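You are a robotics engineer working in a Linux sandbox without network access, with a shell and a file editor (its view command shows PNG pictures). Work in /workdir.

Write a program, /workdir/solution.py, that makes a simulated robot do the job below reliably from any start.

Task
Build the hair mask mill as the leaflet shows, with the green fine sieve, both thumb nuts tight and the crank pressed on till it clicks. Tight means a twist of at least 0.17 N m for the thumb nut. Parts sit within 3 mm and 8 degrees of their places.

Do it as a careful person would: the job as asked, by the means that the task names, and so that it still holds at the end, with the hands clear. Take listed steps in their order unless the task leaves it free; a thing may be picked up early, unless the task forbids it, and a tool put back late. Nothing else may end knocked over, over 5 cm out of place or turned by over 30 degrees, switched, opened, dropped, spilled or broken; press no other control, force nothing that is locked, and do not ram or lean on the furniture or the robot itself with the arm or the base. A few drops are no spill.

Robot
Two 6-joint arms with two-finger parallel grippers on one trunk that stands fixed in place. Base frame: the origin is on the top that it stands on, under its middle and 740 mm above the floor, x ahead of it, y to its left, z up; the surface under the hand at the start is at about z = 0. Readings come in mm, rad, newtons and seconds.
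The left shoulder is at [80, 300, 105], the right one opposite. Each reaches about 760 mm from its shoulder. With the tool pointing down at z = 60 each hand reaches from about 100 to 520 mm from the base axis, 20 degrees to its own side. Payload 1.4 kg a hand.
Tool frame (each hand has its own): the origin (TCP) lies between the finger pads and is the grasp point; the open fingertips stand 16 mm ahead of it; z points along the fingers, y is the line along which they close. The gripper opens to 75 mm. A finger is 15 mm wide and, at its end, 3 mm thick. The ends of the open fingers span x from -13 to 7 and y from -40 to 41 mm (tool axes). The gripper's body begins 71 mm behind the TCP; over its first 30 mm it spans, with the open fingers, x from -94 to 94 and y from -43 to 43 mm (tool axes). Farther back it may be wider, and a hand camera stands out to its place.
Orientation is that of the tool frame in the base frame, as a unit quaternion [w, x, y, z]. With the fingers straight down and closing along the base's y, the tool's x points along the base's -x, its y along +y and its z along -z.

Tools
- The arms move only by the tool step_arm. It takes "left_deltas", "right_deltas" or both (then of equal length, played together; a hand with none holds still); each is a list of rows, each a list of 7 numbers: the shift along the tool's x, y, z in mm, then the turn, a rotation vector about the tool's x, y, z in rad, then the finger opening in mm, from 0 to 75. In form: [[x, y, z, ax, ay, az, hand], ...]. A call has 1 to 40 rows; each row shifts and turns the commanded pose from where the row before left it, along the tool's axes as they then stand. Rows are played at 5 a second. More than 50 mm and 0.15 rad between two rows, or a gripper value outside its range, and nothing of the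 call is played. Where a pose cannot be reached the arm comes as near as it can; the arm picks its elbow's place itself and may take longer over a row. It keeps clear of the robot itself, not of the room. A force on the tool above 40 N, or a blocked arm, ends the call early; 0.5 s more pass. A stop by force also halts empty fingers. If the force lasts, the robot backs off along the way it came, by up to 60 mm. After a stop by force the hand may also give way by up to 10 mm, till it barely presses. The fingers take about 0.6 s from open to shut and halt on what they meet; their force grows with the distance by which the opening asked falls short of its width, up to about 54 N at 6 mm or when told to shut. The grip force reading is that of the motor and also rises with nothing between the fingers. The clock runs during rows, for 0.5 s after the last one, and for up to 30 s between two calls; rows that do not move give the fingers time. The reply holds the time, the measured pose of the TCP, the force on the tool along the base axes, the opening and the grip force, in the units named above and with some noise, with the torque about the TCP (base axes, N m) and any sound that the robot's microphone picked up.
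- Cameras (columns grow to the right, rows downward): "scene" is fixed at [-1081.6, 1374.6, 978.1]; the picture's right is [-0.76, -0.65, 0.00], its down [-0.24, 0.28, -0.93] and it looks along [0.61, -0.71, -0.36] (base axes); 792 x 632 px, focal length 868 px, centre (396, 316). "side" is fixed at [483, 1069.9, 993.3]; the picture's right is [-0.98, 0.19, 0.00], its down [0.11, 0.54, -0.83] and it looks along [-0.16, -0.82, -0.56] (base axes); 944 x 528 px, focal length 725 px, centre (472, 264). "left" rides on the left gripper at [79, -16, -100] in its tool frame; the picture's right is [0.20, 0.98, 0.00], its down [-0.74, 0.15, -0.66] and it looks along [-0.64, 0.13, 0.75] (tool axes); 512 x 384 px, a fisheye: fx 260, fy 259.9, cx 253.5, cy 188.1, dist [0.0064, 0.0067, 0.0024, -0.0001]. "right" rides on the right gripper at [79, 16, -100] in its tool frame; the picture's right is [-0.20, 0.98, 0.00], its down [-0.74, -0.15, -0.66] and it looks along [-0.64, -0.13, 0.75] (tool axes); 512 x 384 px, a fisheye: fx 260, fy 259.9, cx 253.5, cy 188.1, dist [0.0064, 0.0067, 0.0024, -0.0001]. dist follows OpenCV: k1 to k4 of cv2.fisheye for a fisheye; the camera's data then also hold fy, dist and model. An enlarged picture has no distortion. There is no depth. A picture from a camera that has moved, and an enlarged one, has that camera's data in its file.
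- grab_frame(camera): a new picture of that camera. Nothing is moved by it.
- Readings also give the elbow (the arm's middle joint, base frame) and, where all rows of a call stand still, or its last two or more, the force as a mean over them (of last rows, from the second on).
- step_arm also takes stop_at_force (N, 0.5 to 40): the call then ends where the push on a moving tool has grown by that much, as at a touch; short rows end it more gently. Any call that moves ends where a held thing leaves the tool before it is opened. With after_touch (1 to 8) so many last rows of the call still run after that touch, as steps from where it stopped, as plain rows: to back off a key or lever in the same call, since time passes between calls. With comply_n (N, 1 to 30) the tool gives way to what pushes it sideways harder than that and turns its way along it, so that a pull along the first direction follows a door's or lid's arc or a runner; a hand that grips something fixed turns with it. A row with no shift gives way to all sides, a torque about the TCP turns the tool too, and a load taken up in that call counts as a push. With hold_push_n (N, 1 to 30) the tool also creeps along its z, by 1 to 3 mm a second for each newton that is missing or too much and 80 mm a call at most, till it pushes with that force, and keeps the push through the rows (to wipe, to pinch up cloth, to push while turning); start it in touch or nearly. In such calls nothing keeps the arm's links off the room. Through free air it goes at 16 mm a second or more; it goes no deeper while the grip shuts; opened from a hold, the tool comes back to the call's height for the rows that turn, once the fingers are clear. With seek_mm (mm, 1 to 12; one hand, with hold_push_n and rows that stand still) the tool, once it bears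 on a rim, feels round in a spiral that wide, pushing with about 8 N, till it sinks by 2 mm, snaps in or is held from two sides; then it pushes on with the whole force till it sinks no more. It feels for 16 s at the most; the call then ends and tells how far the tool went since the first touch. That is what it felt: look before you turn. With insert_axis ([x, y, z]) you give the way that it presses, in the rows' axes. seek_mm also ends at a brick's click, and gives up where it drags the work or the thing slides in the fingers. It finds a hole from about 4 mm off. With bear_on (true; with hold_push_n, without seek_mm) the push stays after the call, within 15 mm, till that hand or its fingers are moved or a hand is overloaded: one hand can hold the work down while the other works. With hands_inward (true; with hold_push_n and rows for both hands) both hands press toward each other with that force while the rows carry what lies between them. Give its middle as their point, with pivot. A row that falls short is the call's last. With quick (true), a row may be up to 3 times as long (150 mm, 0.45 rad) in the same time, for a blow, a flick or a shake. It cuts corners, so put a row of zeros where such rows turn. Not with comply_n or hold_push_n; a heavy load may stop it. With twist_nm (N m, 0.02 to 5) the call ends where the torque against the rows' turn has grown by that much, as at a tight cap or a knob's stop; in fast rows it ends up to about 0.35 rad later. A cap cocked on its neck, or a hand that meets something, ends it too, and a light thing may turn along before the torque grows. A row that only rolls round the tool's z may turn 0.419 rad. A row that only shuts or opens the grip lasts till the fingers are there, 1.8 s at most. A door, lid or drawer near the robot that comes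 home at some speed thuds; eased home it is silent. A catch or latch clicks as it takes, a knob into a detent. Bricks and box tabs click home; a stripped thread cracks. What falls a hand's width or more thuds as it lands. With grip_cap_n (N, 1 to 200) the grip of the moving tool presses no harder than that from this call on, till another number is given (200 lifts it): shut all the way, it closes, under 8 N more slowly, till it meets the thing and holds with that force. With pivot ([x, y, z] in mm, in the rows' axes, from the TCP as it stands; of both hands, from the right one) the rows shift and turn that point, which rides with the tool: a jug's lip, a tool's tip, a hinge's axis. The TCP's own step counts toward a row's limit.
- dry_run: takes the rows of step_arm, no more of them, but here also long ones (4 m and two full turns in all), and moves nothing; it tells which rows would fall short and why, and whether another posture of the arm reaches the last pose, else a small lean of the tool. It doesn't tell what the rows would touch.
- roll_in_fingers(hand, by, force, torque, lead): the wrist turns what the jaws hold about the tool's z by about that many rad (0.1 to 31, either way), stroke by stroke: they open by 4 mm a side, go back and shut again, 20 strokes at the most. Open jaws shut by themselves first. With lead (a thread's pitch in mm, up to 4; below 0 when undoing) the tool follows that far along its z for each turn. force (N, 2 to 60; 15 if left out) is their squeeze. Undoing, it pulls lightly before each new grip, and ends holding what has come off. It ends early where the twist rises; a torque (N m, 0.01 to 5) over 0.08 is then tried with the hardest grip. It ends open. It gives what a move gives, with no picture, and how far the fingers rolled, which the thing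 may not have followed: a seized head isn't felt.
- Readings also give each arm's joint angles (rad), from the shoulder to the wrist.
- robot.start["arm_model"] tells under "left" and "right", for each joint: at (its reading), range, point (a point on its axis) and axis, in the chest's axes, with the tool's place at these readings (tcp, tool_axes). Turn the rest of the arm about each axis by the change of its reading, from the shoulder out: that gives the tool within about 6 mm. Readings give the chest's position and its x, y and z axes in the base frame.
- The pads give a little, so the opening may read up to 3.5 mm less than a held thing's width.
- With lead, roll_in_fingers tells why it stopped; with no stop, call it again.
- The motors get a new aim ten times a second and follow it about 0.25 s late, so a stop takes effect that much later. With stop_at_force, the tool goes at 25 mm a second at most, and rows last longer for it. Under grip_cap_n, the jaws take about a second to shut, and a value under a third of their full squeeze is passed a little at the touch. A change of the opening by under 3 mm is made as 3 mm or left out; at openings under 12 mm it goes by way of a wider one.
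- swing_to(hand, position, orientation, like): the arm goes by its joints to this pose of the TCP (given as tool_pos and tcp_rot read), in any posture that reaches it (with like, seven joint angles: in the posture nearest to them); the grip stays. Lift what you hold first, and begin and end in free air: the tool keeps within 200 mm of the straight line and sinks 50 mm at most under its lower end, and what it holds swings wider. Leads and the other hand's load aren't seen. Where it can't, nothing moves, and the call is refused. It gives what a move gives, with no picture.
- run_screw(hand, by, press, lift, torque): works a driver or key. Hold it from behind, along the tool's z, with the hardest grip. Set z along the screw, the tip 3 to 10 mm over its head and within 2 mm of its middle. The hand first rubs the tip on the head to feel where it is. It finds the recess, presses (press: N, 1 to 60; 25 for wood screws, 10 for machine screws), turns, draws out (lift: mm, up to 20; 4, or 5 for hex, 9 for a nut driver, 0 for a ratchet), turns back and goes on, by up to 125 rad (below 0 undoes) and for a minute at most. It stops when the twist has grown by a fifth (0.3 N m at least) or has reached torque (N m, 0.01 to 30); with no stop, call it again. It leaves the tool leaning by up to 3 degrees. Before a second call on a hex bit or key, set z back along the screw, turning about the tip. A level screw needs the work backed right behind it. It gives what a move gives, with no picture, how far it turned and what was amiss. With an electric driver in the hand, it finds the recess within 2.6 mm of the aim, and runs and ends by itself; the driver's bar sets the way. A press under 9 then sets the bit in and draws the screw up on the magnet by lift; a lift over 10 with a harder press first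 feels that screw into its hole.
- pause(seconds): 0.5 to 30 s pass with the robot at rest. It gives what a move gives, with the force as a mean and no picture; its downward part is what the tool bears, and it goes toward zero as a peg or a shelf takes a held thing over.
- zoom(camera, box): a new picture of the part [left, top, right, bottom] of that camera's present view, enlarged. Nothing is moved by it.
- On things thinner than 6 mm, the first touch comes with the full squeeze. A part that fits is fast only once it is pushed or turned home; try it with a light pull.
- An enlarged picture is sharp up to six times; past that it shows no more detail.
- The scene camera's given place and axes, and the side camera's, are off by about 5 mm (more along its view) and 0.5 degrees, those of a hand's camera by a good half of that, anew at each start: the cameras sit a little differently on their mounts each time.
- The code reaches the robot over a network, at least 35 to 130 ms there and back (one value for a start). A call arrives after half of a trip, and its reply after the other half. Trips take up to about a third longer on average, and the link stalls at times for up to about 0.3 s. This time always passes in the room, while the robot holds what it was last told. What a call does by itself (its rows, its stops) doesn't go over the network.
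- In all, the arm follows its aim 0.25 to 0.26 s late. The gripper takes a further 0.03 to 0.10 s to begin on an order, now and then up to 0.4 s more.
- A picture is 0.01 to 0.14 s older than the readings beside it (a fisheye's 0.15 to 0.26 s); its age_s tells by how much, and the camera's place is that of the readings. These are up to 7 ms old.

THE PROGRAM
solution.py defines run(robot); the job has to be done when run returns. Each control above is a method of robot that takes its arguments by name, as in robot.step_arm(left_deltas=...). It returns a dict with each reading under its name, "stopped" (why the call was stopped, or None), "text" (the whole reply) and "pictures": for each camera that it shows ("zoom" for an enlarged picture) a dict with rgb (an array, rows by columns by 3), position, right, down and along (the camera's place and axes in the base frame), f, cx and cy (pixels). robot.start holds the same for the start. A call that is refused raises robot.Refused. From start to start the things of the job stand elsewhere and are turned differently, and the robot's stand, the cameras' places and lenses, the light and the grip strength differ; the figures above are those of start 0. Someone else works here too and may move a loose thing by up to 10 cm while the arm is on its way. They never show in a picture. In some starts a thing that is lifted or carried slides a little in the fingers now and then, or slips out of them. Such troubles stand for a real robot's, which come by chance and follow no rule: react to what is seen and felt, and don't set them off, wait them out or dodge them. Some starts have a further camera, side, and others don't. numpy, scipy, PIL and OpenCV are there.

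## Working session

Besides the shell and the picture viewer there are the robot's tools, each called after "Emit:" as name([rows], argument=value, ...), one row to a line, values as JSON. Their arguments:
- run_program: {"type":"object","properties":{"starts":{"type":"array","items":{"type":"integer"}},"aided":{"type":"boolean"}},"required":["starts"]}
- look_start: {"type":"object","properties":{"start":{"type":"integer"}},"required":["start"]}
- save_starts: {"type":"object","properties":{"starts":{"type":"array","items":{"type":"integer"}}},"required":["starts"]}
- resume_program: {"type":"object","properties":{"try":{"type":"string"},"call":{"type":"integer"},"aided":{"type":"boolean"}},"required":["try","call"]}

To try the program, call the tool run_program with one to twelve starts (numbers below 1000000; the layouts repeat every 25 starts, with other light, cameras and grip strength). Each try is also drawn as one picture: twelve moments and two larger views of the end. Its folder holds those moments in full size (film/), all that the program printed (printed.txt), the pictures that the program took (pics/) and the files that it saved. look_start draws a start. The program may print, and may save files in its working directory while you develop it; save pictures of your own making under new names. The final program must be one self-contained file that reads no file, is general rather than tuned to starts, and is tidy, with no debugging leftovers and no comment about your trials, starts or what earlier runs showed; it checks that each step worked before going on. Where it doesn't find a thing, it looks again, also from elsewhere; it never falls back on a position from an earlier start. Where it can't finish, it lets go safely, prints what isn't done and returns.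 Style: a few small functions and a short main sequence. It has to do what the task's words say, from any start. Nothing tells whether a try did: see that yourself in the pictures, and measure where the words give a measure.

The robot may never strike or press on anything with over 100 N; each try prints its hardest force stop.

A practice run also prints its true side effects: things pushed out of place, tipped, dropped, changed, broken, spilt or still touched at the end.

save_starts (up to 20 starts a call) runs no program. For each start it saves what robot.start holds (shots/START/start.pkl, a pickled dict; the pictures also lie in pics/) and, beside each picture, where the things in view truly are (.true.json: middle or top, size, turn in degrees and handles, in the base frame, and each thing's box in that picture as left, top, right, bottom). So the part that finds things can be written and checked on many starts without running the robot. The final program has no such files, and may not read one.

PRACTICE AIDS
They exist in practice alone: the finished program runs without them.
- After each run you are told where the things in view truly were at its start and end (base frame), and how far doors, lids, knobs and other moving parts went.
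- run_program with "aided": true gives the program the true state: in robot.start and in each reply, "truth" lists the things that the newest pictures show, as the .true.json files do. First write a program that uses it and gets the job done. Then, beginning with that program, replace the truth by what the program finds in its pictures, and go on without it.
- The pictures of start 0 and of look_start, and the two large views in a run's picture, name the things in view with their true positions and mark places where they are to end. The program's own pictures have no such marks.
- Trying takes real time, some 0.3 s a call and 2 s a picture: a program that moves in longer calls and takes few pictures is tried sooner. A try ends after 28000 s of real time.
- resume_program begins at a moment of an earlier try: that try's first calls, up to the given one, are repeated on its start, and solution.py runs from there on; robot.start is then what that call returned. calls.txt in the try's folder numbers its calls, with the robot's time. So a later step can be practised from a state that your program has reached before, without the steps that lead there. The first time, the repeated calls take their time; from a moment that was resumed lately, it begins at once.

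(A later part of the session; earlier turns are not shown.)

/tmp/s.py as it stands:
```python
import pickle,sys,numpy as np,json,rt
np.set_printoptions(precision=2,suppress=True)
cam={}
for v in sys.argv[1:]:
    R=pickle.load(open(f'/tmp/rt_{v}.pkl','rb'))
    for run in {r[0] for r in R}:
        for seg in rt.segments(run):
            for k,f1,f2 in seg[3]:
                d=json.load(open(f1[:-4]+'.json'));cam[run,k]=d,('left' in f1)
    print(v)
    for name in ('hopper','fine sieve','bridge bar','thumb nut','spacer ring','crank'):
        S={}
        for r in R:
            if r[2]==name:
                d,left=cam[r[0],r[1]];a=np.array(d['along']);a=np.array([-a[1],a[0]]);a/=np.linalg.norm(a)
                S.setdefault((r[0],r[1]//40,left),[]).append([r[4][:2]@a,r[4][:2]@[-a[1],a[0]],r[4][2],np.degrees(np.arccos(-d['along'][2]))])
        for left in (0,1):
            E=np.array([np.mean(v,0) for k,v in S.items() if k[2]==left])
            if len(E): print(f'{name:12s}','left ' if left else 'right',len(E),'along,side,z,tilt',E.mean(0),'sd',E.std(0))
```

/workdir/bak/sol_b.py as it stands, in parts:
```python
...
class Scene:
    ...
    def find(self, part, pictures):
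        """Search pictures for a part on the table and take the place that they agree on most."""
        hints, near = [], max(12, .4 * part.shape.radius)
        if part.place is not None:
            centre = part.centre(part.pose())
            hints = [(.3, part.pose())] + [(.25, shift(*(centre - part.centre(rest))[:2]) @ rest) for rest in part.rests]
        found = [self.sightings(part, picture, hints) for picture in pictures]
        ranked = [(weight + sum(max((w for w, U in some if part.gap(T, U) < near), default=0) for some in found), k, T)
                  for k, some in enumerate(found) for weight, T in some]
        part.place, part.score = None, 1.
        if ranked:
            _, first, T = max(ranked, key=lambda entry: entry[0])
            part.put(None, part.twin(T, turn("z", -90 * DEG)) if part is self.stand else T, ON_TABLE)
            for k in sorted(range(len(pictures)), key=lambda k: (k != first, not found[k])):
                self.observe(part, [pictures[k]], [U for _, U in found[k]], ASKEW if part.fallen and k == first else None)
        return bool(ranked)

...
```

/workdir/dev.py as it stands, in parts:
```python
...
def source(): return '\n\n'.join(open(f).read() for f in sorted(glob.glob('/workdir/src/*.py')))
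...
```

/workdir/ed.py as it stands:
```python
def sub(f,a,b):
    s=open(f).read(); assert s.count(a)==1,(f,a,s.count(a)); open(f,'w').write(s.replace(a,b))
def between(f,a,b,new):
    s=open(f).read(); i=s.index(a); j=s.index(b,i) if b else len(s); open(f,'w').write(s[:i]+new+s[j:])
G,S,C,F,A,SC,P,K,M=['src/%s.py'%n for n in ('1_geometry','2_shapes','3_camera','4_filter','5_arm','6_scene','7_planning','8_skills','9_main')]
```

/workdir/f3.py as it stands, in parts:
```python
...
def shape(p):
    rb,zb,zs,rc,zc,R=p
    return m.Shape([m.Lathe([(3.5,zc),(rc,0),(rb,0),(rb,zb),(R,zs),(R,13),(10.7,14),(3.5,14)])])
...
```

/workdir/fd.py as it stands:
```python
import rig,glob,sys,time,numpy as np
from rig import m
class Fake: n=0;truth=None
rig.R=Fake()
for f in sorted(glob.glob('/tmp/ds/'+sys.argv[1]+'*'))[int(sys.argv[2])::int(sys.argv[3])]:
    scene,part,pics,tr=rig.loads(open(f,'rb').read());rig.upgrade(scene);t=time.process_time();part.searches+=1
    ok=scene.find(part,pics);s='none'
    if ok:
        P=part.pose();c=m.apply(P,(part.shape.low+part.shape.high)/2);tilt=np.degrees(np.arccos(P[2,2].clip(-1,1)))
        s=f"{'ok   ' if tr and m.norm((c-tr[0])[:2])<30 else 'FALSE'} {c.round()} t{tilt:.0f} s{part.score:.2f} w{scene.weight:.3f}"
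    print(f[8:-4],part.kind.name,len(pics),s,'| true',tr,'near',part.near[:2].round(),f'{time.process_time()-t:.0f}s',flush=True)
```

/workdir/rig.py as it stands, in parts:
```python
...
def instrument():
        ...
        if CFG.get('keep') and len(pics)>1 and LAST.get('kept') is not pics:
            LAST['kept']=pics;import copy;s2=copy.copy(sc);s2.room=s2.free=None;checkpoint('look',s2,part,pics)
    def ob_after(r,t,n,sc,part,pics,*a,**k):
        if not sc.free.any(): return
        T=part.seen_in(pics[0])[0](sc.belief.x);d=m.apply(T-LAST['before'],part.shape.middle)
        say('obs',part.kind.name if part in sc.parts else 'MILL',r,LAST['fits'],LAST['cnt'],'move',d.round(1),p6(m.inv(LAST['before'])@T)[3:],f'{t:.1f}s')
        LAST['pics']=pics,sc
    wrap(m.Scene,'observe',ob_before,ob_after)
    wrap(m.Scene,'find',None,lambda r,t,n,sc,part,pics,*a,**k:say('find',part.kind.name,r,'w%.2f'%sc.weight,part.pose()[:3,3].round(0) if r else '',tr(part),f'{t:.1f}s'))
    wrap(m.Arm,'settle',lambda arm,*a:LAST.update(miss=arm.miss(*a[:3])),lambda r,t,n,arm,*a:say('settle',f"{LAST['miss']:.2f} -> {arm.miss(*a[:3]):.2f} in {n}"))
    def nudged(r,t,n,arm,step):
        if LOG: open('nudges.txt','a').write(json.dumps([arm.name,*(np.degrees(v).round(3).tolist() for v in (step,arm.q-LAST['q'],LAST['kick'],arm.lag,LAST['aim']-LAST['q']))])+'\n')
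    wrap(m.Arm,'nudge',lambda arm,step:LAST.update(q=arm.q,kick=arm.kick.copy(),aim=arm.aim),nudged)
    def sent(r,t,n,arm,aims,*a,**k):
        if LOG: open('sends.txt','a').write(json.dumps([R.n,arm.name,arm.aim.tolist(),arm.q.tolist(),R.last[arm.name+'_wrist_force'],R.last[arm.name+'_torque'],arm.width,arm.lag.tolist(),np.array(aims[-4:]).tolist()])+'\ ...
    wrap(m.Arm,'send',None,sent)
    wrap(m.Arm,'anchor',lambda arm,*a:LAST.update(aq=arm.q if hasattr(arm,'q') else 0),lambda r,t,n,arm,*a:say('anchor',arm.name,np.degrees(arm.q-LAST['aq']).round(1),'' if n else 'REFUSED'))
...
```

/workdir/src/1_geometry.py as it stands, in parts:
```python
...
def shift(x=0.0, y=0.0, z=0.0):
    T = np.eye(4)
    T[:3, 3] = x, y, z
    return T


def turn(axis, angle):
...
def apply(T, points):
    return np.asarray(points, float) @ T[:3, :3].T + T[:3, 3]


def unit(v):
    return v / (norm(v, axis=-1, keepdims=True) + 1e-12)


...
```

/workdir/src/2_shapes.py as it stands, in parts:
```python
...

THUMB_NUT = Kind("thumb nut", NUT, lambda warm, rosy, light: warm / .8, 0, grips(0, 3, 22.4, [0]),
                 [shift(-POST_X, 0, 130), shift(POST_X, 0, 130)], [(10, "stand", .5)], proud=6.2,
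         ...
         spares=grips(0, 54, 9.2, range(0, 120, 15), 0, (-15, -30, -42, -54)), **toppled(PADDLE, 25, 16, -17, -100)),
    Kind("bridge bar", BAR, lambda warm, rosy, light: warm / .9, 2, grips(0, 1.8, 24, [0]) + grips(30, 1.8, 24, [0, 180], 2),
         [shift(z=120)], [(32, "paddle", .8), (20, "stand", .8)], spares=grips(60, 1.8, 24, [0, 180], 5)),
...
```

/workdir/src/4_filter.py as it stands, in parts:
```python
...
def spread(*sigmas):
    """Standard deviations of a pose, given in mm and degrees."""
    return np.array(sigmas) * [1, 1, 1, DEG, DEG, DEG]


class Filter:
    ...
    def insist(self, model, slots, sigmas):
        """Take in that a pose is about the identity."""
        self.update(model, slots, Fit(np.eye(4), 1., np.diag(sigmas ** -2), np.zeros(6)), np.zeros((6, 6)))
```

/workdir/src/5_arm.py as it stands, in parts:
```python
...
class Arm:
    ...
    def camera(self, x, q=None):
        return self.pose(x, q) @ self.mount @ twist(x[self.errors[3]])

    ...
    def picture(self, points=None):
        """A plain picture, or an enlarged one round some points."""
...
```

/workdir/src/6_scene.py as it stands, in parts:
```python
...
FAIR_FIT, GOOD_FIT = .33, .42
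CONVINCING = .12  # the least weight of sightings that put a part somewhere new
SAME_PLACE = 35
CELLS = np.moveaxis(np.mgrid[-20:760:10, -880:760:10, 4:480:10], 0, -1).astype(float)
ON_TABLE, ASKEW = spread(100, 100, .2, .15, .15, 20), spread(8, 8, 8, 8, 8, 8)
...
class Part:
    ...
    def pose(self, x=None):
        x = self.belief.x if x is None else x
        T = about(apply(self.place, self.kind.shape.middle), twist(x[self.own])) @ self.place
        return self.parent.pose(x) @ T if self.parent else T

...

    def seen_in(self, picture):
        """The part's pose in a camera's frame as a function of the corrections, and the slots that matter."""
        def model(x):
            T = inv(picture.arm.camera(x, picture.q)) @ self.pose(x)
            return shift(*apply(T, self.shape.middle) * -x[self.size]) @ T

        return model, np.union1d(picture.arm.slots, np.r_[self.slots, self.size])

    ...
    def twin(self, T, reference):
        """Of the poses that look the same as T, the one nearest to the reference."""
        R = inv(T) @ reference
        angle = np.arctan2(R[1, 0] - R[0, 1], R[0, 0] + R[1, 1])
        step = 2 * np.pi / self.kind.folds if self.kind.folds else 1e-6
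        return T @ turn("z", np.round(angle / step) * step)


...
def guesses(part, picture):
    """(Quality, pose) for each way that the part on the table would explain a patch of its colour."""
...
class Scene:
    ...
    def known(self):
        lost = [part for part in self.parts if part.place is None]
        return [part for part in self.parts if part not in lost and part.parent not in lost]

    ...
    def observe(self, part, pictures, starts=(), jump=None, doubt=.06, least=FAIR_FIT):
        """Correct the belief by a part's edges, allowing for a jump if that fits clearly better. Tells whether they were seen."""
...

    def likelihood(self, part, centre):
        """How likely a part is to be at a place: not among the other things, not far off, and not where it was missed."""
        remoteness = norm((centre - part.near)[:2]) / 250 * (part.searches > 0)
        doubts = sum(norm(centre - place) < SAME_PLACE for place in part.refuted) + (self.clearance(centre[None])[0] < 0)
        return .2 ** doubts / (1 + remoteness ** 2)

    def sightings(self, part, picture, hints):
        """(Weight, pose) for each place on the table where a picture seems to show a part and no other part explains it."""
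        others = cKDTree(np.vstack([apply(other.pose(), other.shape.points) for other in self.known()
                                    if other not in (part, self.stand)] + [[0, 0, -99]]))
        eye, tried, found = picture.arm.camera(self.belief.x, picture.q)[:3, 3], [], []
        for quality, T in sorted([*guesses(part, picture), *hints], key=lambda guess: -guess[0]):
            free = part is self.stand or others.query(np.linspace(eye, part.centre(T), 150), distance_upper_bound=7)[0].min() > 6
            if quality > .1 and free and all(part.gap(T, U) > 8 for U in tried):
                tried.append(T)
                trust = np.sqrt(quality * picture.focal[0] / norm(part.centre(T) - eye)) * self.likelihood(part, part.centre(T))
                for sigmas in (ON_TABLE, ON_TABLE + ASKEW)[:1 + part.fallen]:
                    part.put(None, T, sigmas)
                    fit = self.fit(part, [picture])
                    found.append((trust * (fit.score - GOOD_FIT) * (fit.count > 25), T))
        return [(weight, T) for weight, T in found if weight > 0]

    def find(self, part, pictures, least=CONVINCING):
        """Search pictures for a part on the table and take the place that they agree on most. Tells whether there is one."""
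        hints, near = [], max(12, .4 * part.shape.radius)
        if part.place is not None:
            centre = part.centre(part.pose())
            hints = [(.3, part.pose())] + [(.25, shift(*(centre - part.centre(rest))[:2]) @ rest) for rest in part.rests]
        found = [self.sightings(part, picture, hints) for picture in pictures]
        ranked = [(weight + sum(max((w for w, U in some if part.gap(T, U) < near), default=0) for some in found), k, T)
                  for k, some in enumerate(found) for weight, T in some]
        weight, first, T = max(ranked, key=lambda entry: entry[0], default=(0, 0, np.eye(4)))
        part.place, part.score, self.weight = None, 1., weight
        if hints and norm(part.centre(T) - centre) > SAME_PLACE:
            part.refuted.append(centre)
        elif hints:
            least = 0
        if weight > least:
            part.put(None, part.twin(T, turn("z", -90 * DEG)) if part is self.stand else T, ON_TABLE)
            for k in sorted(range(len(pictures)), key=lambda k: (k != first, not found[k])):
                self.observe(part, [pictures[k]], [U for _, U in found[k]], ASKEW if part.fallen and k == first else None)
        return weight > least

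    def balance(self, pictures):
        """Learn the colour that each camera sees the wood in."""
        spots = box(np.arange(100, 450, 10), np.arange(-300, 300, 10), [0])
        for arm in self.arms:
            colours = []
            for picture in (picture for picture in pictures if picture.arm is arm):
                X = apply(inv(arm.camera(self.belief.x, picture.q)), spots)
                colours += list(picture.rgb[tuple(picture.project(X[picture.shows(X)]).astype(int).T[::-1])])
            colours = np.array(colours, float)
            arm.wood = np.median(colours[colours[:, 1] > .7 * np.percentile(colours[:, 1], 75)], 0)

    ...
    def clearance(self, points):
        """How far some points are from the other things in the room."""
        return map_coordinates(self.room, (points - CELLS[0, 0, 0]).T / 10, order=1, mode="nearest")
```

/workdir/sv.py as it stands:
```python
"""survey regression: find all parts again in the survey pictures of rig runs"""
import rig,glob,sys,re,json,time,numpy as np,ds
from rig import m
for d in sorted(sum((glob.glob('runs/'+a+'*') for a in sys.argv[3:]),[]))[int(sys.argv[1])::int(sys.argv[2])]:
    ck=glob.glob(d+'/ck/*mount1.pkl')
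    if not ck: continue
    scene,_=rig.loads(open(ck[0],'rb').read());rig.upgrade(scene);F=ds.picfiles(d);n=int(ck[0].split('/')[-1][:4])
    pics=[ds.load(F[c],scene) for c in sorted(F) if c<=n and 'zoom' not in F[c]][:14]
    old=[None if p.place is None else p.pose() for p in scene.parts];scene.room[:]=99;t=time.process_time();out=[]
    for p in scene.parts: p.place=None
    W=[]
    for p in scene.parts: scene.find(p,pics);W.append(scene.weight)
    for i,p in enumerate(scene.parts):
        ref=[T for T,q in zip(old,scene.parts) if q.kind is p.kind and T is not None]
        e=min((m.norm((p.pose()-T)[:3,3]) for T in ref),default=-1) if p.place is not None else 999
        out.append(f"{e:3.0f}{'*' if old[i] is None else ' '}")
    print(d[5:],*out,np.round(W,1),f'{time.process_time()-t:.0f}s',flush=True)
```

```bash
cd /workdir && cat > /tmp/e.py <<'EOF'
from ed import *
sub(S,'lambda warm, rosy, light: warm / .8, 0,','lambda warm, rosy, light: warm / .8 * (rosy < .15), 0,')
sub(S,'lambda warm, rosy, light: warm / .9, 2,','lambda warm, rosy, light: warm / .9 * (rosy < .5), 2,')
sub(SC,'''CONVINCING = .12  # the least weight of sightings that put a part somewhere new
''','''CONVINCING, CONFIRMING = .12, .22  # the least weight of sightings of a part somewhere new, and of a fallen one from close by
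''')
between(SC,'    def sightings(','    def balance(','''    def sightings(self, part, picture, hints):
        """(Weight, pose) for each free place on the table where a picture seems to show a part."""
        others = [other for other in self.known() if other is not part and self.stand not in (part, other)]
        screens = cKDTree(np.vstack([apply(other.pose(), other.shape.points) for other in others] + [[0, 0, -99]]))
        eye, tried, found = picture.arm.camera(self.belief.x, picture.q)[:3, 3], [], []
        for quality, T in sorted([*guesses(part, picture), *hints], key=lambda guess: -guess[0]):
            centre = part.centre(T)
            free = all(norm(centre - other.centre(other.pose())) > 12 for other in others)
            if quality > .1 and free and all(part.gap(T, U) > 8 for U in tried):
                tried.append(T)
                hidden = screens.query(np.linspace(eye, centre, 150), distance_upper_bound=7)[0].min() < 6
                trust = np.sqrt(quality * picture.focal[0] / norm(centre - eye)) * self.likelihood(part, centre) * DOUBT ** hidden
                for sigmas in (ON_TABLE, ON_TABLE + ASKEW)[:1 + part.fallen]:
                    part.put(None, T, sigmas)
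                    fit = self.fit(part, [picture])
                    found.append((trust * (fit.score - GOOD_FIT) * (fit.count > 25), T))
        return [(weight, T) for weight, T in found if weight > 0]

    def find(self, part, pictures, least=CONVINCING):
        """Search pictures for a part on the table and take the place that they agree on most. Tells whether there is one."""
        hints, near = [], max(12, .4 * part.shape.radius)
        if part.place is not None:
            centre = part.centre(part.pose())
            hints = [(.3, part.pose())] + [(.25, shift(*(centre - part.centre(rest))[:2]) @ rest) for rest in part.rests]
        found = [self.sightings(part, picture, hints) for picture in pictures]
        ranked = [(weight + sum(max((w for w, U in some if part.gap(T, U) < near), default=0) for some in found), k, T)
                  for k, some in enumerate(found) for weight, T in some]
        weight, first, T = max(ranked, key=lambda entry: entry[0], default=(0, 0, np.eye(4)))
        part.place, part.score, self.weight = None, 1., weight
        if hints:
            there = norm(part.centre(T) - centre) < SAME_PLACE
            least = CONFIRMING * part.fallen * self.likelihood(part, centre) if there else least
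            part.refuted += [] if there and weight > least else [centre]
        if weight > least:
            part.put(None, part.twin(T, turn("z", -90 * DEG)) if part is self.stand else T, ON_TABLE)
            for k in sorted(range(len(pictures)), key=lambda k: (k != first, not found[k])):
                self.observe(part, [pictures[k]], [U for _, U in found[k]], ASKEW if part.fallen and k == first else None)
            part.keep_above_table()
        return weight > least

''')
sub(SC,'SAME_PLACE = 35\n','SAME_PLACE, DOUBT = 35, .2\n')
sub(SC,'return .2 ** doubts','return DOUBT ** doubts')
sub(SC,'''    def seen_in(self, picture):''','''    def keep_above_table(self):
        lowest = self.shape.points[apply(self.pose(), self.shape.points)[:, 2].argmin()]
        if apply(self.pose(), lowest)[2] < -1.5:
            self.belief.insist(lambda x: shift(z=apply(self.pose(x), lowest)[2]), self.slots, spread(1, 1, .5, 1, 1, 1))

    def seen_in(self, picture):''')
EOF
./r /tmp/e.py && (./r fd.py 051 0 2 > /tmp/f0.txt & ./r fd.py 051 1 2 > /tmp/f1.txt; wait; sort /tmp/f0.txt /tmp/f1.txt)
```

```text
051_601_0186 paddle 21 none | true ([233.0, -490.0, 9.0], '95') near [ 226. -412.] 5s
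051_601_0282 paddle 21 none | true ([233.0, -490.0, 9.0], '95') near [ 226. -412.] 5s
051_601_0371 paddle 21 none | true ([233.0, -490.0, 9.0], '95') near [ 226. -412.] 5s
051_601_0460 paddle 21 none | true ([233.0, -490.0, 9.0], '95') near [ 226. -412.] 5s
051_603_0143 fine sieve 2 ok    [ 294. -522.   13.] t0 s0.56 w0.322 | true ([281.0, -522.0, 13.0], '0') near [ 287. -540.] 1s
051_603_0758 spacer ring 7 ok    [ 295. -561.    5.] t0 s0.49 w0.191 | true ([282.0, -559.0, 5.0], '0') near [ 293. -517.] 4s
051_603_0893 crank 21 none | true ([329.0, -323.0, 158.0], '14') near [ 342. -301.] 10s
051_603_0981 crank 21 none | true ([329.0, -323.0, 158.0], '14') near [ 342. -301.] 12s
051_603_1070 crank 21 none | true ([329.0, -323.0, 158.0], '14') near [ 342. -301.] 11s
051_603_1159 crank 21 none | true ([329.0, -323.0, 158.0], '14') near [ 342. -301.] 10s
051_605_0203 paddle 4 ok    [ 246. -252.   36.] t0 s0.54 w0.192 | true ([243.0, -244.0, 36.0], '0') near [ 152. -267.] 1s
051_605_0844 crank 2 ok    [317. 142.  10.] t90 s0.64 w0.570 | true ([309.0, 144.0, 18.0], '85') near [324. 162.] 2s
051_609_0247 bridge bar 2 ok    [133. -50.  13.] t13 s0.55 w0.619 | true ([142.0, -52.0, 13.0], '172') near [221. -59.] 1s
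051_609_0258 bridge bar 4 ok    [133. -52.  12.] t11 s0.57 w0.200 | true ([142.0, -52.0, 13.0], '172') near [221. -59.] 1s
051_609_0363 thumb nut 2 ok    [186. 172.   7.] t0 s0.71 w0.711 | true ([200.0, 169.0, 7.0], '0') near [189. 162.] 2s
051_609_0594 thumb nut 2 ok    [ 86. -86.   7.] t0 s0.64 w0.371 | true ([87.0, -94.0, 7.0], '180') near [  81. -127.] 1s
051_609_0945 crank 2 ok    [371. -11.  10.] t90 s0.51 w0.318 | true ([376.0, -16.0, 10.0], '90') near [234.   7.] 1s
051_612_0054 cup 4 ok    [ 255. -255.   29.] t0 s0.59 w0.278 | true ([256.0, -257.0, 29.0], '0') near [ 237. -354.] 0s
051_612_0189 fine sieve 2 ok    [236.  -2.  13.] t0 s0.60 w0.228 | true ([240.0, -4.0, 27.0], '0') near [237.  11.] 1s
051_612_0216 fine sieve 7 ok    [235.   1.  13.] t0 s0.57 w0.148 | true ([240.0, -4.0, 27.0], '0') near [237.  11.] 5s
051_612_0809 thumb nut 2 ok    [217. 104.   8.] t9 s0.61 w0.598 | true ([222.0, 102.0, 7.0], '0') near [184.  34.] 2s
051_612_0816 thumb nut 4 ok    [218. 104.   8.] t10 s0.50 w0.157 | true ([222.0, 102.0, 7.0], '0') near [184.  34.] 4s
051_612_0835 thumb nut 21 none | true ([222.0, 102.0, 7.0], '0') near [184.  34.] 16s
051_612_0932 thumb nut 21 none | true ([222.0, 102.0, 7.0], '0') near [184.  34.] 15s
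051_614_0326 bridge bar 2 ok    [236. -22.   5.] t0 s0.82 w0.667 | true ([231.0, -20.0, 5.0], '0') near [237. -26.] 0s
051_614_0358 bridge bar 4 ok    [235. -22.   5.] t0 s0.82 w1.116 | true ([231.0, -20.0, 5.0], '0') near [237. -18.] 1s
051_614_0460 thumb nut 4 ok    [470. -41.   7.] t0 s0.75 w0.254 | true ([464.0, -37.0, 7.0], '0') near [447. -51.] 3s
051_614_0485 thumb nut 14 ok    [470. -38.  11.] t90 s0.54 w0.133 | true ([464.0, -37.0, 7.0], '0') near [447. -51.] 13s
051_614_0557 thumb nut 21 none | true ([529.0, -5.0, 7.0], '0') near [447. -51.] 15s
051_614_0653 thumb nut 21 none | true ([464.0, -37.0, 7.0], '0') near [447. -51.] 16s
051_615_0365 thumb nut 2 ok    [220. -49.   7.] t0 s0.69 w0.525 | true ([229.0, -49.0, 7.0], '0') near [275.  15.] 1s
051_615_0582 thumb nut 2 ok    [465. -21.  11.] t90 s0.38 w0.214 | true ([472.0, -19.0, 11.0], '90') near [379.  52.] 1s
051_615_0589 thumb nut 21 FALSE [381. 346.  11.] t90 s0.54 w0.139 | true ([331.0, 108.0, 137.0], '0') near [379.  52.] 15s
051_615_0684 thumb nut 14 none | true ([472.0, -19.0, 11.0], '90') near [379.  52.] 9s
051_615_0741 thumb nut 21 none | true ([472.0, -19.0, 11.0], '90') near [379.  52.] 15s
051_616_0284 bridge bar 21 none | true ([182.0, 3.0, 13.0], '97') near [155.  26.] 1s
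051_616_0372 bridge bar 21 none | true ([182.0, 3.0, 13.0], '97') near [155.  26.] 2s
051_616_0469 bridge bar 21 none | true ([182.0, 3.0, 13.0], '97') near [155.  26.] 2s
051_616_0571 bridge bar 21 none | true ([182.0, 3.0, 13.0], '97') near [155.  26.] 2s
051_617_0138 fine sieve 2 ok    [ 423. -216.   13.] t0 s0.56 w0.648 | true ([423.0, -209.0, 13.0], '0') near [ 414. -208.] 2s
051_617_0208 paddle 2 ok    [ 313. -424.   15.] t100 s0.43 w0.279 | true ([318.0, -420.0, 10.0], '100') near [ 282. -374.] 1s
051_617_0333 bridge bar 2 ok    [413.  98.   5.] t0 s0.76 w0.541 | true ([404.0, 107.0, 5.0], '0') near [411. 100.] 1s
051_617_0370 bridge bar 4 ok    [434.  97.   5.] t0 s0.68 w0.677 | true ([427.0, 103.0, 5.0], '0') near [413. 102.] 1s
051_617_0419 bridge bar 7 ok    [449.  57.  11.] t24 s0.45 w0.378 | true ([442.0, 67.0, 12.0], '90') near [416.  76.] 1s
051_617_0461 bridge bar 21 none | true ([442.0, 67.0, 12.0], '90') near [416.  76.] 1s
051_621_0274 thumb nut 2 ok    [432. -23.  11.] t90 s0.54 w0.414 | true ([426.0, -17.0, 12.0], '90') near [ 323. -115.] 2s
051_621_0819 crank 21 none | true ([335.0, -223.0, 158.0], '15') near [ 335. -206.] 8s
051_621_0914 crank 21 none | true ([335.0, -223.0, 158.0], '15') near [ 335. -206.] 9s
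051_621_1015 crank 21 none | true ([335.0, -223.0, 158.0], '15') near [ 335. -206.] 7s
051_621_1108 crank 21 none | true ([335.0, -223.0, 158.0], '15') near [ 335. -206.] 9s
```

```bash
cd /workdir && for d in runs/051*; do awk -v d=${d##*_} '/ PICK /{p=1} / SEARCH |plan /{p=0} p&&/ find /{print d,$0}' $d/log.txt; done | cut -c1-150
```

```text
start603  157   find fine sieve True w1.51 [ 293. -522.    0.] true [281.0, -522.0, 13.0] y-126.0 t0 1.8s
start603  729   find spacer ring True w0.66 [ 236. -562.    0.] true [224.0, -561.0, 5.0] y93.0 t0 0.2s
start603  801   find spacer ring True w0.24 [ 294. -557.    0.] true [282.0, -559.0, 5.0] y101.0 t0 0.6s
start603  841   find crank True w0.81 [ 466. -154.   10.] true [431.0, -156.0, 10.0] y-138.0 t90 0.8s
start603  867   find crank True w0.25 [ 455. -171.   -0.] true [445.0, -155.0, 19.0] y91.0 t0 0.8s
start603 1345   find crank False w0.00   1.7s
start603 1445   find crank False w0.00   0.5s
start603 1635   find crank False w0.00   1.4s
start605  200   find paddle False w0.00   0.1s
start605  800   find crank True w0.61 [440. 309.  10.] true [432.0, 287.0, 10.0] y-54.0 t90 1.7s
start605  826   find crank True w0.45 [319. 243.   0.] true [335.0, 247.0, 19.0] y4.0 t0 1.5s
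start605  861   find crank True w0.10 [330. 150.  15.] true [309.0, 144.0, 18.0] y-73.0 t85 1.3s
start605  870   find crank True w0.36 [324. 162.  11.] true [309.0, 144.0, 18.0] y-73.0 t85 1.3s
start605  880   find crank True w0.80 [324. 162.  10.] true [309.0, 144.0, 18.0] y-73.0 t85 2.0s
start605  896   find crank True w0.91 [325. 161.  10.] true [309.0, 143.0, 18.0] y-72.0 t84 2.8s
start605  925   find crank True w0.99 [407. 240.  11.] true [384.0, 225.0, 10.0] y-89.0 t90 2.5s
start605  951   find crank True w0.43 [320. 211.   0.] true [336.0, 214.0, 19.0] y3.0 t0 2.8s
start609  283   find bridge bar True w0.18 [133. -50.   9.] true [142.0, -52.0, 13.0] y-125.0 t172 1.2s
start609  382   find thumb nut True w1.65 [187. 172.   0.] true [200.0, 169.0, 7.0] y-155.0 t0 1.0s
start609  613   find thumb nut True w1.37 [ 79. -95.  14.] true [87.0, -94.0, 7.0] y104.0 t180 1.8s
start609  623   find thumb nut True w0.78 [ 78. -96.  14.] true [87.0, -94.0, 7.0] y104.0 t180 1.0s
start609  649   find thumb nut True w1.30 [ 249. -251.   11.] true [249.0, -248.0, 11.0] y28.0 t90 1.3s
start609  674   find thumb nut True w1.48 [ 244. -244.   -0.] true [247.0, -246.0, 7.0] y74.0 t0 1.1s
start609  901   find crank True w1.10 [273. 145.  10.] true [304.0, 162.0, 10.0] y98.0 t90 0.8s
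start609  925   find crank True w0.37 [256. 155.   0.] true [284.0, 143.0, 19.0] y-27.0 t0 1.0s
start609  961   find crank True w0.69 [395. -16.  10.] true [376.0, -16.0, 10.0] y124.0 t90 2.1s
start609  998   find crank True w0.90 [296. 177.  10.] true [300.0, 146.0, 10.0] y-151.0 t90 2.5s
start609 1022   find crank True w0.79 [286. 169.  -0.] true [297.0, 147.0, 19.0] y-86.0 t0 2.8s
start612   51   find cup False w0.00   0.1s
start612  204   find fine sieve True w1.11 [238.  -1.  15.] true [240.0, -4.0, 27.0] y12.0 t0 1.6s
start612  213   find fine sieve False w0.00   0.0s
start612  258   find fine sieve True w0.06 [236.  -1.  16.] true [240.0, -4.0, 27.0] y12.0 t0 1.8s
start612  270   find fine sieve True w0.13 [237.  -2.  16.] true [240.0, -4.0, 27.0] y12.0 t0 2.7s
start612  373   find fine sieve True w0.13 [232.  -1.  16.] true [236.0, -2.0, 27.0] y4.0 t0 2.0s
start612  929   find thumb nut False w0.06   1.4s
start612 1028   find thumb nut True w0.14 [ 254. -179.    2.] true [222.0, 102.0, 7.0] y-93.0 t0 1.4s
start612 1132   find thumb nut False w0.02   1.1s
start612 1382   find thumb nut False w0.00   0.9s
start612 1481   find thumb nut False w0.00   0.5s
start612 1581   find thumb nut True w0.03 [259. 526.  16.] true [222.0, 102.0, 7.0] y-93.0 t0 1.0s
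start614  344   find bridge bar True w1.10 [236. -22.   2.] true [231.0, -20.0, 5.0] y-66.0 t0 0.7s
start614  390   find bridge bar True w1.15 [235. -23.   0.] true [231.0, -20.0, 5.0] y-66.0 t0 0.8s
start614  482   find thumb nut False w0.00   0.3s
start614  553   find thumb nut False w0.04   1.1s
start614  650   find thumb nut False w0.05   0.6s
start614  837   find thumb nut True w0.18 [412. 206.  11.] true [529.0, -5.0, 7.0] y134.0 t0 1.1s
start614  851   find thumb nut False w0.01   1.0s
start614  951   find thumb nut False w0.01   1.1s
start614 1048   find thumb nut False w0.00   0.9s
start614 1146   find thumb nut False w0.00   0.2s
start614 1244   find thumb nut False w0.00   0.8s
start614 1342   find thumb nut False w0.00   1.1s
start615   51   find cup True w0.32 [481. 267.   0.] true [493.0, 265.0, 29.0] y-167.0 t0 0.3s
start615  384   find thumb nut True w1.02 [219. -49.   0.] true [229.0, -49.0, 7.0] y51.0 t0 0.9s
start615  681   find thumb nut False w0.01   1.2s
start615  923   find thumb nut False w0.00   0.6s
start615 1016   find thumb nut False w0.00   0.7s
start615 1195   find thumb nut False w0.00   0.7s
start615 1290   find thumb nut True w0.00 [382. 344.  19.] true [331.0, 108.0, 137.0] y92.0 t0 1.1s
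start615 1304   find thumb nut False w0.00   0.6s
start615 1398   find thumb nut False w0.00   0.9s
start616  182   find paddle True w0.25 [ 441. -491.    0.] true [449.0, -490.0, 36.0] y-128.0 t0 0.3s
start616  281   find bridge bar False w0.00   0.3s
start616  466   find bridge bar False w0.00   0.3s
start616  568   find bridge bar True w0.00 [174.  -7.  -3.] true [182.0, 3.0, 13.0] y17.0 t97 0.7s
start616  937   find bridge bar True w0.00 [178.  14. -24.] true [182.0, 3.0, 13.0] y17.0 t97 0.7s
start617  153   find fine sieve True w1.39 [ 423. -216.   -0.] true [423.0, -209.0, 13.0] y159.0 t0 1.4s
start617  228   find paddle True w0.33 [ 279. -409.   17.] true [318.0, -420.0, 10.0] y88.0 t100 1.0s
start617  254   find paddle True w0.38 [ 306. -366.   17.] true [277.0, -376.0, 10.0] y-39.0 t100 1.2s
start617  279   find paddle True w0.50 [ 350. -345.    0.] true [358.0, -339.0, 36.0] y119.0 t0 0.9s
start617  351   find bridge bar True w1.18 [411. 101.   0.] true [404.0, 107.0, 5.0] y-135.0 t0 0.8s
start617  400   find bridge bar True w1.06 [433.  97.   1.] true [427.0, 103.0, 5.0] y-152.0 t0 0.8s
start617  562   find bridge bar False w0.00   0.3s
start617  756   find bridge bar False w0.00   0.5s
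start617  952   find bridge bar False w0.00   0.3s
start617 1236   find bridge bar True w0.12 [342. 299.   8.] true [442.0, 67.0, 12.0] y-153.0 t90 0.7s
start621  122   find fine sieve True w1.06 [ 347. -557.    0.] true [344.0, -552.0, 13.0] y-129.0 t0 0.3s
start621  292   find thumb nut True w0.32 [436. -18.  11.] true [426.0, -17.0, 12.0] y129.0 t90 0.9s
start621  317   find thumb nut True w0.35 [421. -79.  11.] true [419.0, -68.0, 12.0] y-30.0 t90 1.0s
start621  348   find thumb nut True w1.29 [421. -67.   0.] true [418.0, -63.0, 7.0] y-122.0 t0 1.4s
start621  769   find crank True w0.91 [ 244. -131.   10.] true [217.0, -139.0, 10.0] y-105.0 t90 0.9s
start621  793   find crank True w0.20 [ 148. -159.    0.] true [160.0, -145.0, 19.0] y28.0 t0 1.1s
start621  911   find crank False w0.00   0.7s
start621 1012   find crank False w0.00   0.6s
start621 1105   find crank False w0.00   1.1s
start621 1205   find crank False w0.00   0.5s
start621 1302   find crank False w0.00   0.5s
start621 1579   find crank False w0.00   0.4s
start621 1674   find crank False w0.00   0.5s
start621 1772   find crank False w0.00   0.7s
```

```bash
cd /workdir && cat > /tmp/e.py <<'EOF'
from ed import *
between(SC,'    def likelihood(','    def find(','''    def likelihood(self, part, centre, eye):
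        """How likely a part is to be at a place: not among or behind other things, not far off, and not where it was missed."""
        others = [other for other in self.known() if other is not part and self.stand not in (part, other)]
        X = np.vstack([apply(other.pose(), other.shape.points) for other in others] + [[0, 0, -999]]) - eye
        sight = unit(centre - eye)
        hidden = ((norm(np.cross(X, sight), axis=1) < 6) & (X @ sight < norm(centre - eye))).any()
        doubts = sum(norm(centre - place) < SAME_PLACE for place in part.refuted) + hidden + (self.clearance(centre[None])[0] < 0)
        remoteness = norm((centre - part.near)[:2]) / 250 * (part.searches > 0)
        return .2 ** doubts / (1 + remoteness ** 2)

    def sightings(self, part, picture, hints):
        """(Weight, pose) for each free place on the table where a picture seems to show a part."""
        taken = [other.centre(other.pose()) for other in self.known() if other is not part and not other.parent]
        eye, tried, found = picture.arm.camera(self.belief.x, picture.q)[:3, 3], [], []
        for quality, T in sorted([*guesses(part, picture), *hints], key=lambda guess: -guess[0]):
            centre = part.centre(T)
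            if quality > .1 and all(norm(centre - place) > 12 for place in taken) and all(part.gap(T, U) > 8 for U in tried):
                tried.append(T)
                trust = np.sqrt(quality * picture.focal[0] / norm(centre - eye))
                if all(norm(centre - part.centre(U)) > SAME_PLACE for _, U in hints):
                    trust *= self.likelihood(part, centre, eye)
                for sigmas in (ON_TABLE, ON_TABLE + ASKEW)[:1 + part.fallen]:
                    part.put(None, T, sigmas)
                    fit = self.fit(part, [picture])
                    found.append((trust * (fit.score - GOOD_FIT) * (fit.count > 25), T))
        return [(weight, T) for weight, T in found if weight > 0]

''')
sub(SC,'SAME_PLACE, DOUBT = 35, .2\n','SAME_PLACE = 35\n')
sub(SC,'CONFIRMING * part.fallen * self.likelihood(part, centre) if there','CONFIRMING * part.fallen if there')
sub(SC,'.12, .22','.12, .2')
EOF
./r /tmp/e.py && sed -i 's/ok=scene.find(part,pics);s=.none./ok=scene.find(part,pics,0);s="none"/' fd.py && (./r fd.py 04 0 2 > /tmp/f0.txt & ./r fd.py 04 1 2 > /tmp/f1.txt; wait; sort /tmp/f0.txt /tmp/f1.txt | cut -c1-140)
```

```text
048_305_0251 bridge bar 2 ok    [371.  39.   6.] t7 s0.75 w0.581 | true ([370.0, 44.0, 5.0], '0') near [339.  30.] 1s
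048_305_0262 bridge bar 4 ok    [370.  40.   5.] t0 s0.54 w1.259 | true ([370.0, 44.0, 5.0], '0') near [372.  39.] 1s
048_316_0294 thumb nut 2 ok    [439. -33.   7.] t0 s0.63 w0.562 | true ([449.0, -33.0, 7.0], '0') near [437. -29.] 1s
048_316_0850 crank 2 ok    [217. 153.  19.] t0 s0.53 w0.383 | true ([229.0, 154.0, 19.0], '0') near [186. 131.] 1s
048_322_0094 hopper 2 ok    [ 330. -349.   23.] t0 s0.40 w0.207 | true ([323.0, -353.0, 23.0], '0') near [ 296. -295.] 0s
049_401_0070 cup 2 ok    [ 330. -109.   30.] t2 s0.64 w0.561 | true ([309.0, -111.0, 29.0], '0') near [273. -68.] 1s
049_401_0139 hopper 2 ok    [ 429. -262.   23.] t0 s0.46 w0.313 | true ([408.0, -269.0, 23.0], '0') near [ 376. -237.] 1s
049_401_0218 fine sieve 2 ok    [412. -81.  13.] t0 s0.69 w0.443 | true ([394.0, -91.0, 13.0], '0') near [386. -97.] 2s
049_401_0237 fine sieve 4 FALSE [434. 186.  11.] t135 s0.47 w0.015 | true ([394.0, -91.0, 13.0], '0') near [426. 480.] 2s
049_401_0261 fine sieve 7 ok    [413. -81.  13.] t0 s0.54 w0.208 | true ([394.0, -91.0, 13.0], '0') near [442. 179.] 4s
049_401_0306 fine sieve 14 ok    [412. -83.  13.] t0 s0.69 w0.322 | true ([394.0, -91.0, 13.0], '0') near [ 790. -276.] 8s
049_402_0069 cup 2 ok    [479.  13.  27.] t86 s0.67 w0.449 | true ([493.0, 9.0, 27.0], '86') near [327. -32.] 1s
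049_402_0204 hopper 21 FALSE [383. 568.  23.] t0 s0.44 w0.003 | true ([479.0, -141.0, 23.0], '180') near [ 308. -122.] 4s
049_402_0302 hopper 21 FALSE [384. 568.  23.] t0 s0.41 w0.068 | true ([479.0, -141.0, 23.0], '180') near [383. 569.] 4s
049_402_0393 hopper 21 FALSE [384. 567.  23.] t0 s0.38 w0.017 | true ([479.0, -141.0, 23.0], '180') near [384. 569.] 4s
049_402_0483 hopper 21 FALSE [383. 569.  23.] t0 s0.40 w0.061 | true ([479.0, -141.0, 23.0], '180') near [385. 568.] 4s
049_404_0084 cup 2 ok    [ 209. -153.   27.] t86 s0.72 w0.556 | true ([216.0, -149.0, 27.0], '86') near [257. -27.] 1s
049_404_0207 hopper 2 ok    [164. -52.  23.] t0 s0.52 w0.328 | true ([174.0, -47.0, 23.0], '0') near [114. -84.] 1s
049_404_0293 fine sieve 2 ok    [ 402. -115.   13.] t0 s0.58 w0.461 | true ([411.0, -111.0, 13.0], '0') near [ 405. -132.] 2s
049_404_0365 paddle 2 ok    [ 319. -243.   15.] t100 s0.36 w0.212 | true ([326.0, -236.0, 10.0], '100') near [ 366. -287.] 1s
049_404_0458 bridge bar 2 ok    [ 365. -187.    5.] t0 s0.69 w0.955 | true ([373.0, -183.0, 5.0], '0') near [ 376. -186.] 1s
049_404_0550 thumb nut 2 ok    [250. 180.   7.] t0 s0.63 w0.791 | true ([257.0, 184.0, 7.0], '180') near [217. 115.] 2s
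049_404_0685 thumb nut 2 FALSE [478. -54.   7.] t180 s0.52 w0.064 | true ([331.0, -62.0, 143.0], '0') near [320.  55.] 0s
049_404_0692 thumb nut 4 FALSE [474. -49.  11.] t90 s0.72 w0.199 | true ([331.0, -62.0, 143.0], '0') near [473. -47.] 2s
049_404_0709 thumb nut 7 FALSE [386. 290.  11.] t90 s0.34 w0.018 | true ([331.0, 58.0, 143.0], '0') near [478. -55.] 4s
049_404_0769 thumb nut 14 FALSE [385. 290.  11.] t90 s0.45 w0.031 | true ([331.0, 58.0, 143.0], '0') near [470. -36.] 9s
049_406_0069 cup 2 ok    [208. -15.  27.] t86 s0.61 w0.790 | true ([212.0, -11.0, 27.0], '86') near [297. -45.] 1s
049_406_0166 hopper 2 ok    [ 303. -234.   23.] t0 s0.64 w0.028 | true ([306.0, -230.0, 23.0], '0') near [ 289. -201.] 1s
049_406_0190 hopper 4 ok    [ 268. -328.   23.] t0 s0.70 w0.358 | true ([271.0, -323.0, 23.0], '0') near [ 303. -235.] 2s
049_406_0285 fine sieve 2 FALSE [-149.  -52.   12.] t146 s0.71 w0.006 | true ([331.0, -1.0, 67.0], '180') near [300. -38.] 1s
049_406_0302 fine sieve 4 FALSE [ 615. -251.   11.] t135 s0.47 w0.077 | true ([331.0, -1.0, 67.0], '180') near [ 576. -271.] 2s
049_406_0322 fine sieve 7 FALSE [ 617. -254.   11.] t135 s0.45 w0.085 | true ([331.0, -1.0, 67.0], '180') near [ 618. -237.] 3s
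049_406_0366 fine sieve 14 FALSE [472.  40.  10.] t135 s0.49 w0.038 | true ([331.0, -1.0, 67.0], '180') near [153.  65.] 6s
049_408_0079 cup 2 ok    [ 464. -231.   27.] t86 s0.56 w0.438 | true ([462.0, -230.0, 27.0], '86') near [ 439. -259.] 1s
049_408_0086 cup 4 ok    [ 465. -231.   27.] t86 s0.77 w0.571 | true ([462.0, -230.0, 27.0], '86') near [ 460. -258.] 1s
049_408_0106 cup 7 ok    [ 465. -230.   27.] t86 s0.75 w0.751 | true ([462.0, -230.0, 27.0], '86') near [ 461. -259.] 2s
049_408_0142 cup 14 ok    [ 465. -231.   27.] t86 s0.72 w1.420 | true ([462.0, -230.0, 27.0], '86') near [ 461. -259.] 4s
049_410_0076 cup 2 ok    [ 445. -284.   29.] t0 s0.60 w0.542 | true ([451.0, -278.0, 29.0], '0') near [ 448. -272.] 1s
049_410_0142 hopper 21 none | true None near [ 288. -215.] 5s
049_410_0236 hopper 21 none | true None near [ 288. -215.] 4s
049_410_0329 hopper 21 none | true None near [ 288. -215.] 4s
049_413_0069 cup 2 ok    [ 554. -395.   27.] t86 s0.67 w0.413 | true ([559.0, -396.0, 27.0], '86') near [ 397. -319.] 1s
049_413_0199 hopper 14 ok    [386. -75.  23.] t0 s0.57 w0.176 | true ([398.0, -78.0, 23.0], '0') near [256. -85.] 3s
049_413_0340 fine sieve 2 FALSE [191.  42.  11.] t135 s0.44 w0.017 | true ([-302.0, -396.0, -727.0], '0') near [233.  -8.] 2s
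049_413_0369 fine sieve 4 FALSE [194.  31.  17.] t121 s0.35 w0.005 | true ([-302.0, -396.0, -727.0], '0') near [ 585. -283.] 2s
049_413_0404 fine sieve 7 FALSE [192.  31.  11.] t135 s0.35 w0.039 | true ([-302.0, -396.0, -727.0], '0') near [182.  30.] 3s
049_413_0453 fine sieve 14 FALSE [193.  31.  15.] t127 s0.34 w0.044 | true ([-302.0, -396.0, -727.0], '0') near [183.  29.] 5s
049_414_0080 cup 2 ok    [233. -75.  29.] t0 s0.51 w0.336 | true ([230.0, -74.0, 29.0], '0') near [226. -98.] 1s
049_414_0155 hopper 21 none | true None near [ 325. -370.] 3s
049_414_0248 hopper 21 none | true None near [ 325. -370.] 3s
049_414_0340 hopper 21 none | true None near [ 325. -370.] 2s
049_415_0070 cup 2 ok    [502. 267.  27.] t86 s0.73 w0.714 | true ([509.0, 264.0, 27.0], '86') near [423. 260.] 1s
049_415_0232 hopper 2 ok    [ 330. -190.   23.] t0 s0.50 w0.354 | true ([337.0, -188.0, 23.0], '0') near [ 230. -208.] 1s
049_415_0317 fine sieve 2 ok    [163. -79.  11.] t141 s0.56 w0.407 | true ([170.0, -77.0, 11.0], '136') near [228. -53.] 1s
049_415_0336 fine sieve 4 ok    [162. -80.  11.] t141 s0.63 w0.774 | true ([170.0, -77.0, 11.0], '136') near [156. -81.] 2s
049_415_0452 paddle 2 ok    [ 469. -185.   15.] t100 s0.51 w0.273 | true ([475.0, -188.0, 10.0], '100') near [ 425. -119.] 1s
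049_415_0459 paddle 4 ok    [ 471. -185.   15.] t100 s0.39 w0.548 | true ([475.0, -188.0, 10.0], '100') near [ 434. -178.] 2s
049_415_0475 paddle 7 ok    [ 470. -185.   15.] t100 s0.45 w0.622 | true ([475.0, -188.0, 10.0], '100') near [ 436. -179.] 4s
049_415_0515 paddle 14 ok    [ 469. -185.   15.] t100 s0.48 w1.230 | true ([475.0, -188.0, 10.0], '100') near [ 435. -178.] 6s
049_417_0070 cup 2 ok    [233.  51.  27.] t86 s0.73 w0.592 | true ([227.0, 52.0, 27.0], '86') near [255. -64.] 1s
049_417_0152 hopper 2 ok    [ 357. -454.   23.] t0 s0.47 w0.259 | true ([361.0, -446.0, 23.0], '0') near [ 332. -393.] 0s
049_417_0187 hopper 21 none | true None near [ 340. -325.] 2s
049_417_0270 hopper 21 none | true None near [ 340. -325.] 2s
049_417_0361 hopper 21 none | true None near [ 340. -325.] 2s
049_420_0070 cup 2 ok    [ 480. -233.   27.] t86 s0.71 w0.594 | true ([472.0, -235.0, 27.0], '86') near [ 360. -236.] 1s
049_420_0193 hopper 21 FALSE [407. 475.  23.] t0 s0.53 w0.008 | true ([424.0, -474.0, 23.0], '0') near [ 350. -402.] 5s
049_420_0295 hopper 21 FALSE [407. 475.  23.] t0 s0.44 w0.013 | true ([424.0, -474.0, 23.0], '0') near [406. 474.] 4s
049_420_0379 hopper 21 FALSE [407. 474.  23.] t0 s0.53 w0.063 | true ([424.0, -474.0, 23.0], '0') near [406. 474.] 4s
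049_420_0462 hopper 21 FALSE [407. 474.  23.] t0 s0.54 w0.117 | true ([424.0, -474.0, 23.0], '0') near [406. 474.] 5s
049_423_0071 cup 2 ok    [447. -55.  27.] t86 s0.71 w0.689 | true ([448.0, -61.0, 27.0], '86') near [376. -91.] 1s
049_423_0197 hopper 21 none | true None near [337. -60.] 2s
049_423_0289 hopper 21 none | true None near [337. -60.] 2s
049_423_0373 hopper 21 none | true None near [337. -60.] 2s
```

```bash
cd /workdir && sed -i 's/scene.find(p,pics);/scene.find(p,pics,0);/' sv.py && (./r sv.py 0 2 049 051 > /tmp/f0.txt & ./r sv.py 1 2 049 051 > /tmp/f1.txt; wait; sort /tmp/f0.txt /tmp/f1.txt | cut -c1-160)
```

```text
049_start401   1    1    1    1    1    0    0    0    0    0  [1.9 0.9 0.3 1.3 0.5 2.  2.1 2.2 1.3 1.4] 20s
049_start402   1    1    1    1    1    1    1    1    1    1  [2.  1.2 0.1 1.6 0.6 2.3 2.8 1.  1.2 1.8] 20s
049_start404   1    1    0    1    0    1    1    1    1    0  [1.8 1.1 0.4 1.2 0.8 1.5 2.4 1.9 1.1 1.1] 20s
049_start406   0    0    0    1    0    0    1    1    0    1  [1.9 1.2 0.7 2.7 0.8 1.4 2.  0.9 1.4 1.3] 22s
049_start408   1    2    2    2    2    1    1    1    1    1  [2.  1.4 0.4 1.4 0.6 2.5 1.8 1.6 1.2 1.3] 21s
049_start410   0    0    0    0    0    0    0    0    0    0  [2.  1.4 0.2 2.8 0.5 1.9 2.4 1.6 1.2 1.4] 22s
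049_start413   0    1    0    0    0    0    0    1    0    0  [1.6 1.2 0.5 1.7 0.7 1.5 1.6 1.3 1.1 1.7] 21s
049_start414   1    1    1    1    0    1    1    1    1    1  [0.9 1.4 0.3 1.4 0.4 2.  1.7 1.1 0.3 1.3] 20s
049_start415   1    0    1    1    1    0    1    0    1    0  [2.  1.1 0.8 2.2 0.8 2.1 2.4 1.9 0.8 1.4] 22s
049_start417   1    1    0    1    0    1    1    1    1    1  [1.7 1.8 0.3 1.3 0.8 1.6 2.8 1.6 0.5 1.7] 24s
049_start420   1    1    1    1    1    1    1    1    1    1  [1.6 1.  0.3 2.7 0.4 2.6 2.4 2.  1.1 1.7] 23s
049_start423   0    1    1    0    1    1    0    0    0    1  [1.9 1.4 0.4 2.8 1.  2.4 2.3 2.  1.7 1.1] 22s
051_start601   0    1    0    0    0    0    0    0    0    0  [1.9 0.9 0.4 1.5 0.5 2.  2.4 1.9 1.4 1.4] 22s
051_start603   0    1    2    1    2    1    1    1    1    2  [0.7 0.6 0.1 0.2 0.7 0.9 1.5 1.4 0.4 1. ] 16s
051_start605   1    1    0    1    0    1    1    1    1    1  [1.8 1.1 0.5 1.8 0.7 2.8 2.  1.8 0.8 1.1] 19s
051_start609   1    0    1    1    1    1    1    1    1    1  [1.6 1.2 0.5 2.3 0.8 2.8 2.1 1.6 1.5 1.8] 21s
051_start612   1    1    1    0    0    1    1    1    1    1  [1.8 1.  0.8 2.4 0.6 1.6 2.3 2.  0.9 1.3] 23s
051_start614   2    1    1    1    1    1    1    1    2    1  [0.9 1.3 0.2 1.3 0.3 1.8 2.1 1.1 0.3 1.5] 20s
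051_start615   1    2    2    1    2    1    1    2    2    2  [1.9 1.1 0.7 2.2 0.8 2.2 2.4 1.4 0.7 1.4] 24s
051_start616   1    1    0    1    1    0    1    1    1    1  [1.7 1.1 0.6 1.4 0.8 2.6 1.8 1.7 1.2 1.5] 25s
051_start617   1    1    1    1    1    1    1    1    1    1  [1.5 1.6 0.1 1.1 0.7 1.6 2.7 1.3 0.5 1.1] 23s
051_start621   1    2    2    3    3    2    2    2    3    2  [0.9 0.7 0.2 0.6 0.5 1.3 1.9 1.5 0.5 1.3] 20s
```

```bash
cd /workdir && cat > /tmp/e.py <<'EOF'
from ed import *
sub(SC,'part.place, part.score, self.weight = None, 1., weight','part.place, part.score = None, 1.')
sub('rig.py',"'w%.2f'%sc.weight,","")
EOF
./r /tmp/e.py; awk 'length>125{print FILENAME":"FNR": "length": "$0}' src/*.py; cat > /tmp/u.py <<'EOF'
import ast,re,dev,collections
s=dev.source();t=ast.parse(s)
names=collections.Counter(re.findall(r'[A-Za-z_]\w*',s))
defs=set()
for n in ast.walk(t):
    if isinstance(n,(ast.FunctionDef,ast.ClassDef)): defs.add(n.name)
    if isinstance(n,ast.Name) and isinstance(n.ctx,ast.Store): defs.add(n.id)
    if isinstance(n,ast.Attribute) and isinstance(n.ctx,ast.Store): defs.add(n.attr)
    if isinstance(n,ast.alias): defs.add(n.asname or n.name)
    if isinstance(n,ast.arg): defs.add(n.arg)
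print([d for d in defs if names[d]<2])
EOF
./r /tmp/u.py; sed -n 1,40p dev.py
```

```text
src/2_shapes.py:54: 139:                  @ turn("y", np.pi - lean) @ shift(z=4 - FINGERTIP), width, min(width + 18, 75), cost + 2 * lean ** 2 + (lean < -20 * DEG))
src/2_shapes.py:122: 139:     Kind("bridge bar", BAR, lambda warm, rosy, light: warm / .9 * (rosy < .5), 2, grips(0, 1.8, 24, [0]) + grips(30, 1.8, 24, [0, 180], 2),
src/5_arm.py:129: 127:         """Set the first aim that is accepted in absolute terms; rows only count from the last aim, and their errors add up."""
src/6_scene.py:168: 130:         """Correct the belief by a part's edges, allowing for a jump if that fits clearly better. Tells whether they were seen."""
src/6_scene.py:183: 131:         """Observe the stand and parts on it as one thing, which is hard to mistake, then one by one. Tells whether it was seen."""
src/6_scene.py:193: 128:         """How likely a part is to be at a place: not among or behind other things, not far off, and not where it was missed."""
src/6_scene.py:198: 130:         doubts = sum(norm(centre - place) < SAME_PLACE for place in part.refuted) + hidden + (self.clearance(centre[None])[0] < 0)
src/6_scene.py:261: 127:         fit = max((fit_edges([picture], fingers(round(picture.width, 1)), shift(*off) @ expected, expected, stiffness, (), 2.5)
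src/7_planning.py:84: 126:         routes = [route for route in routes if min(map(self.arm.leeway, route[1:])) > -DEG and min(map(outreach, route)) > 40]
src/7_planning.py:125: 128:                 qs = [arm.reach(shift(z=z) @ T @ grip.tool) for z in np.linspace(0, max(headroom(part, T, grip), rise + 15), 3)]
src/8_skills.py:82: 132:         chosen.append(min(options, key=lambda new: new[0] + sum(600 * np.exp(-norm(new[1] - old[1]) ** 2 / .15) for old in chosen)))
src/8_skills.py:180: 130:         scene.belief.fade(part.own, .7, spread(.8, .8, .4 + .2 * part.kind.proud, .6, .6, 3 if part.kind.folds in (0, 3) else .6))
[]
import glob,os,pickle,sys
def source(): return '\n\n'.join(open(f).read() for f in sorted(glob.glob('/workdir/src/*.py')))
def load(g):
    for f in sorted(glob.glob('/workdir/src/*.py')): exec(compile(open(f).read(),f,'exec'),g)
```

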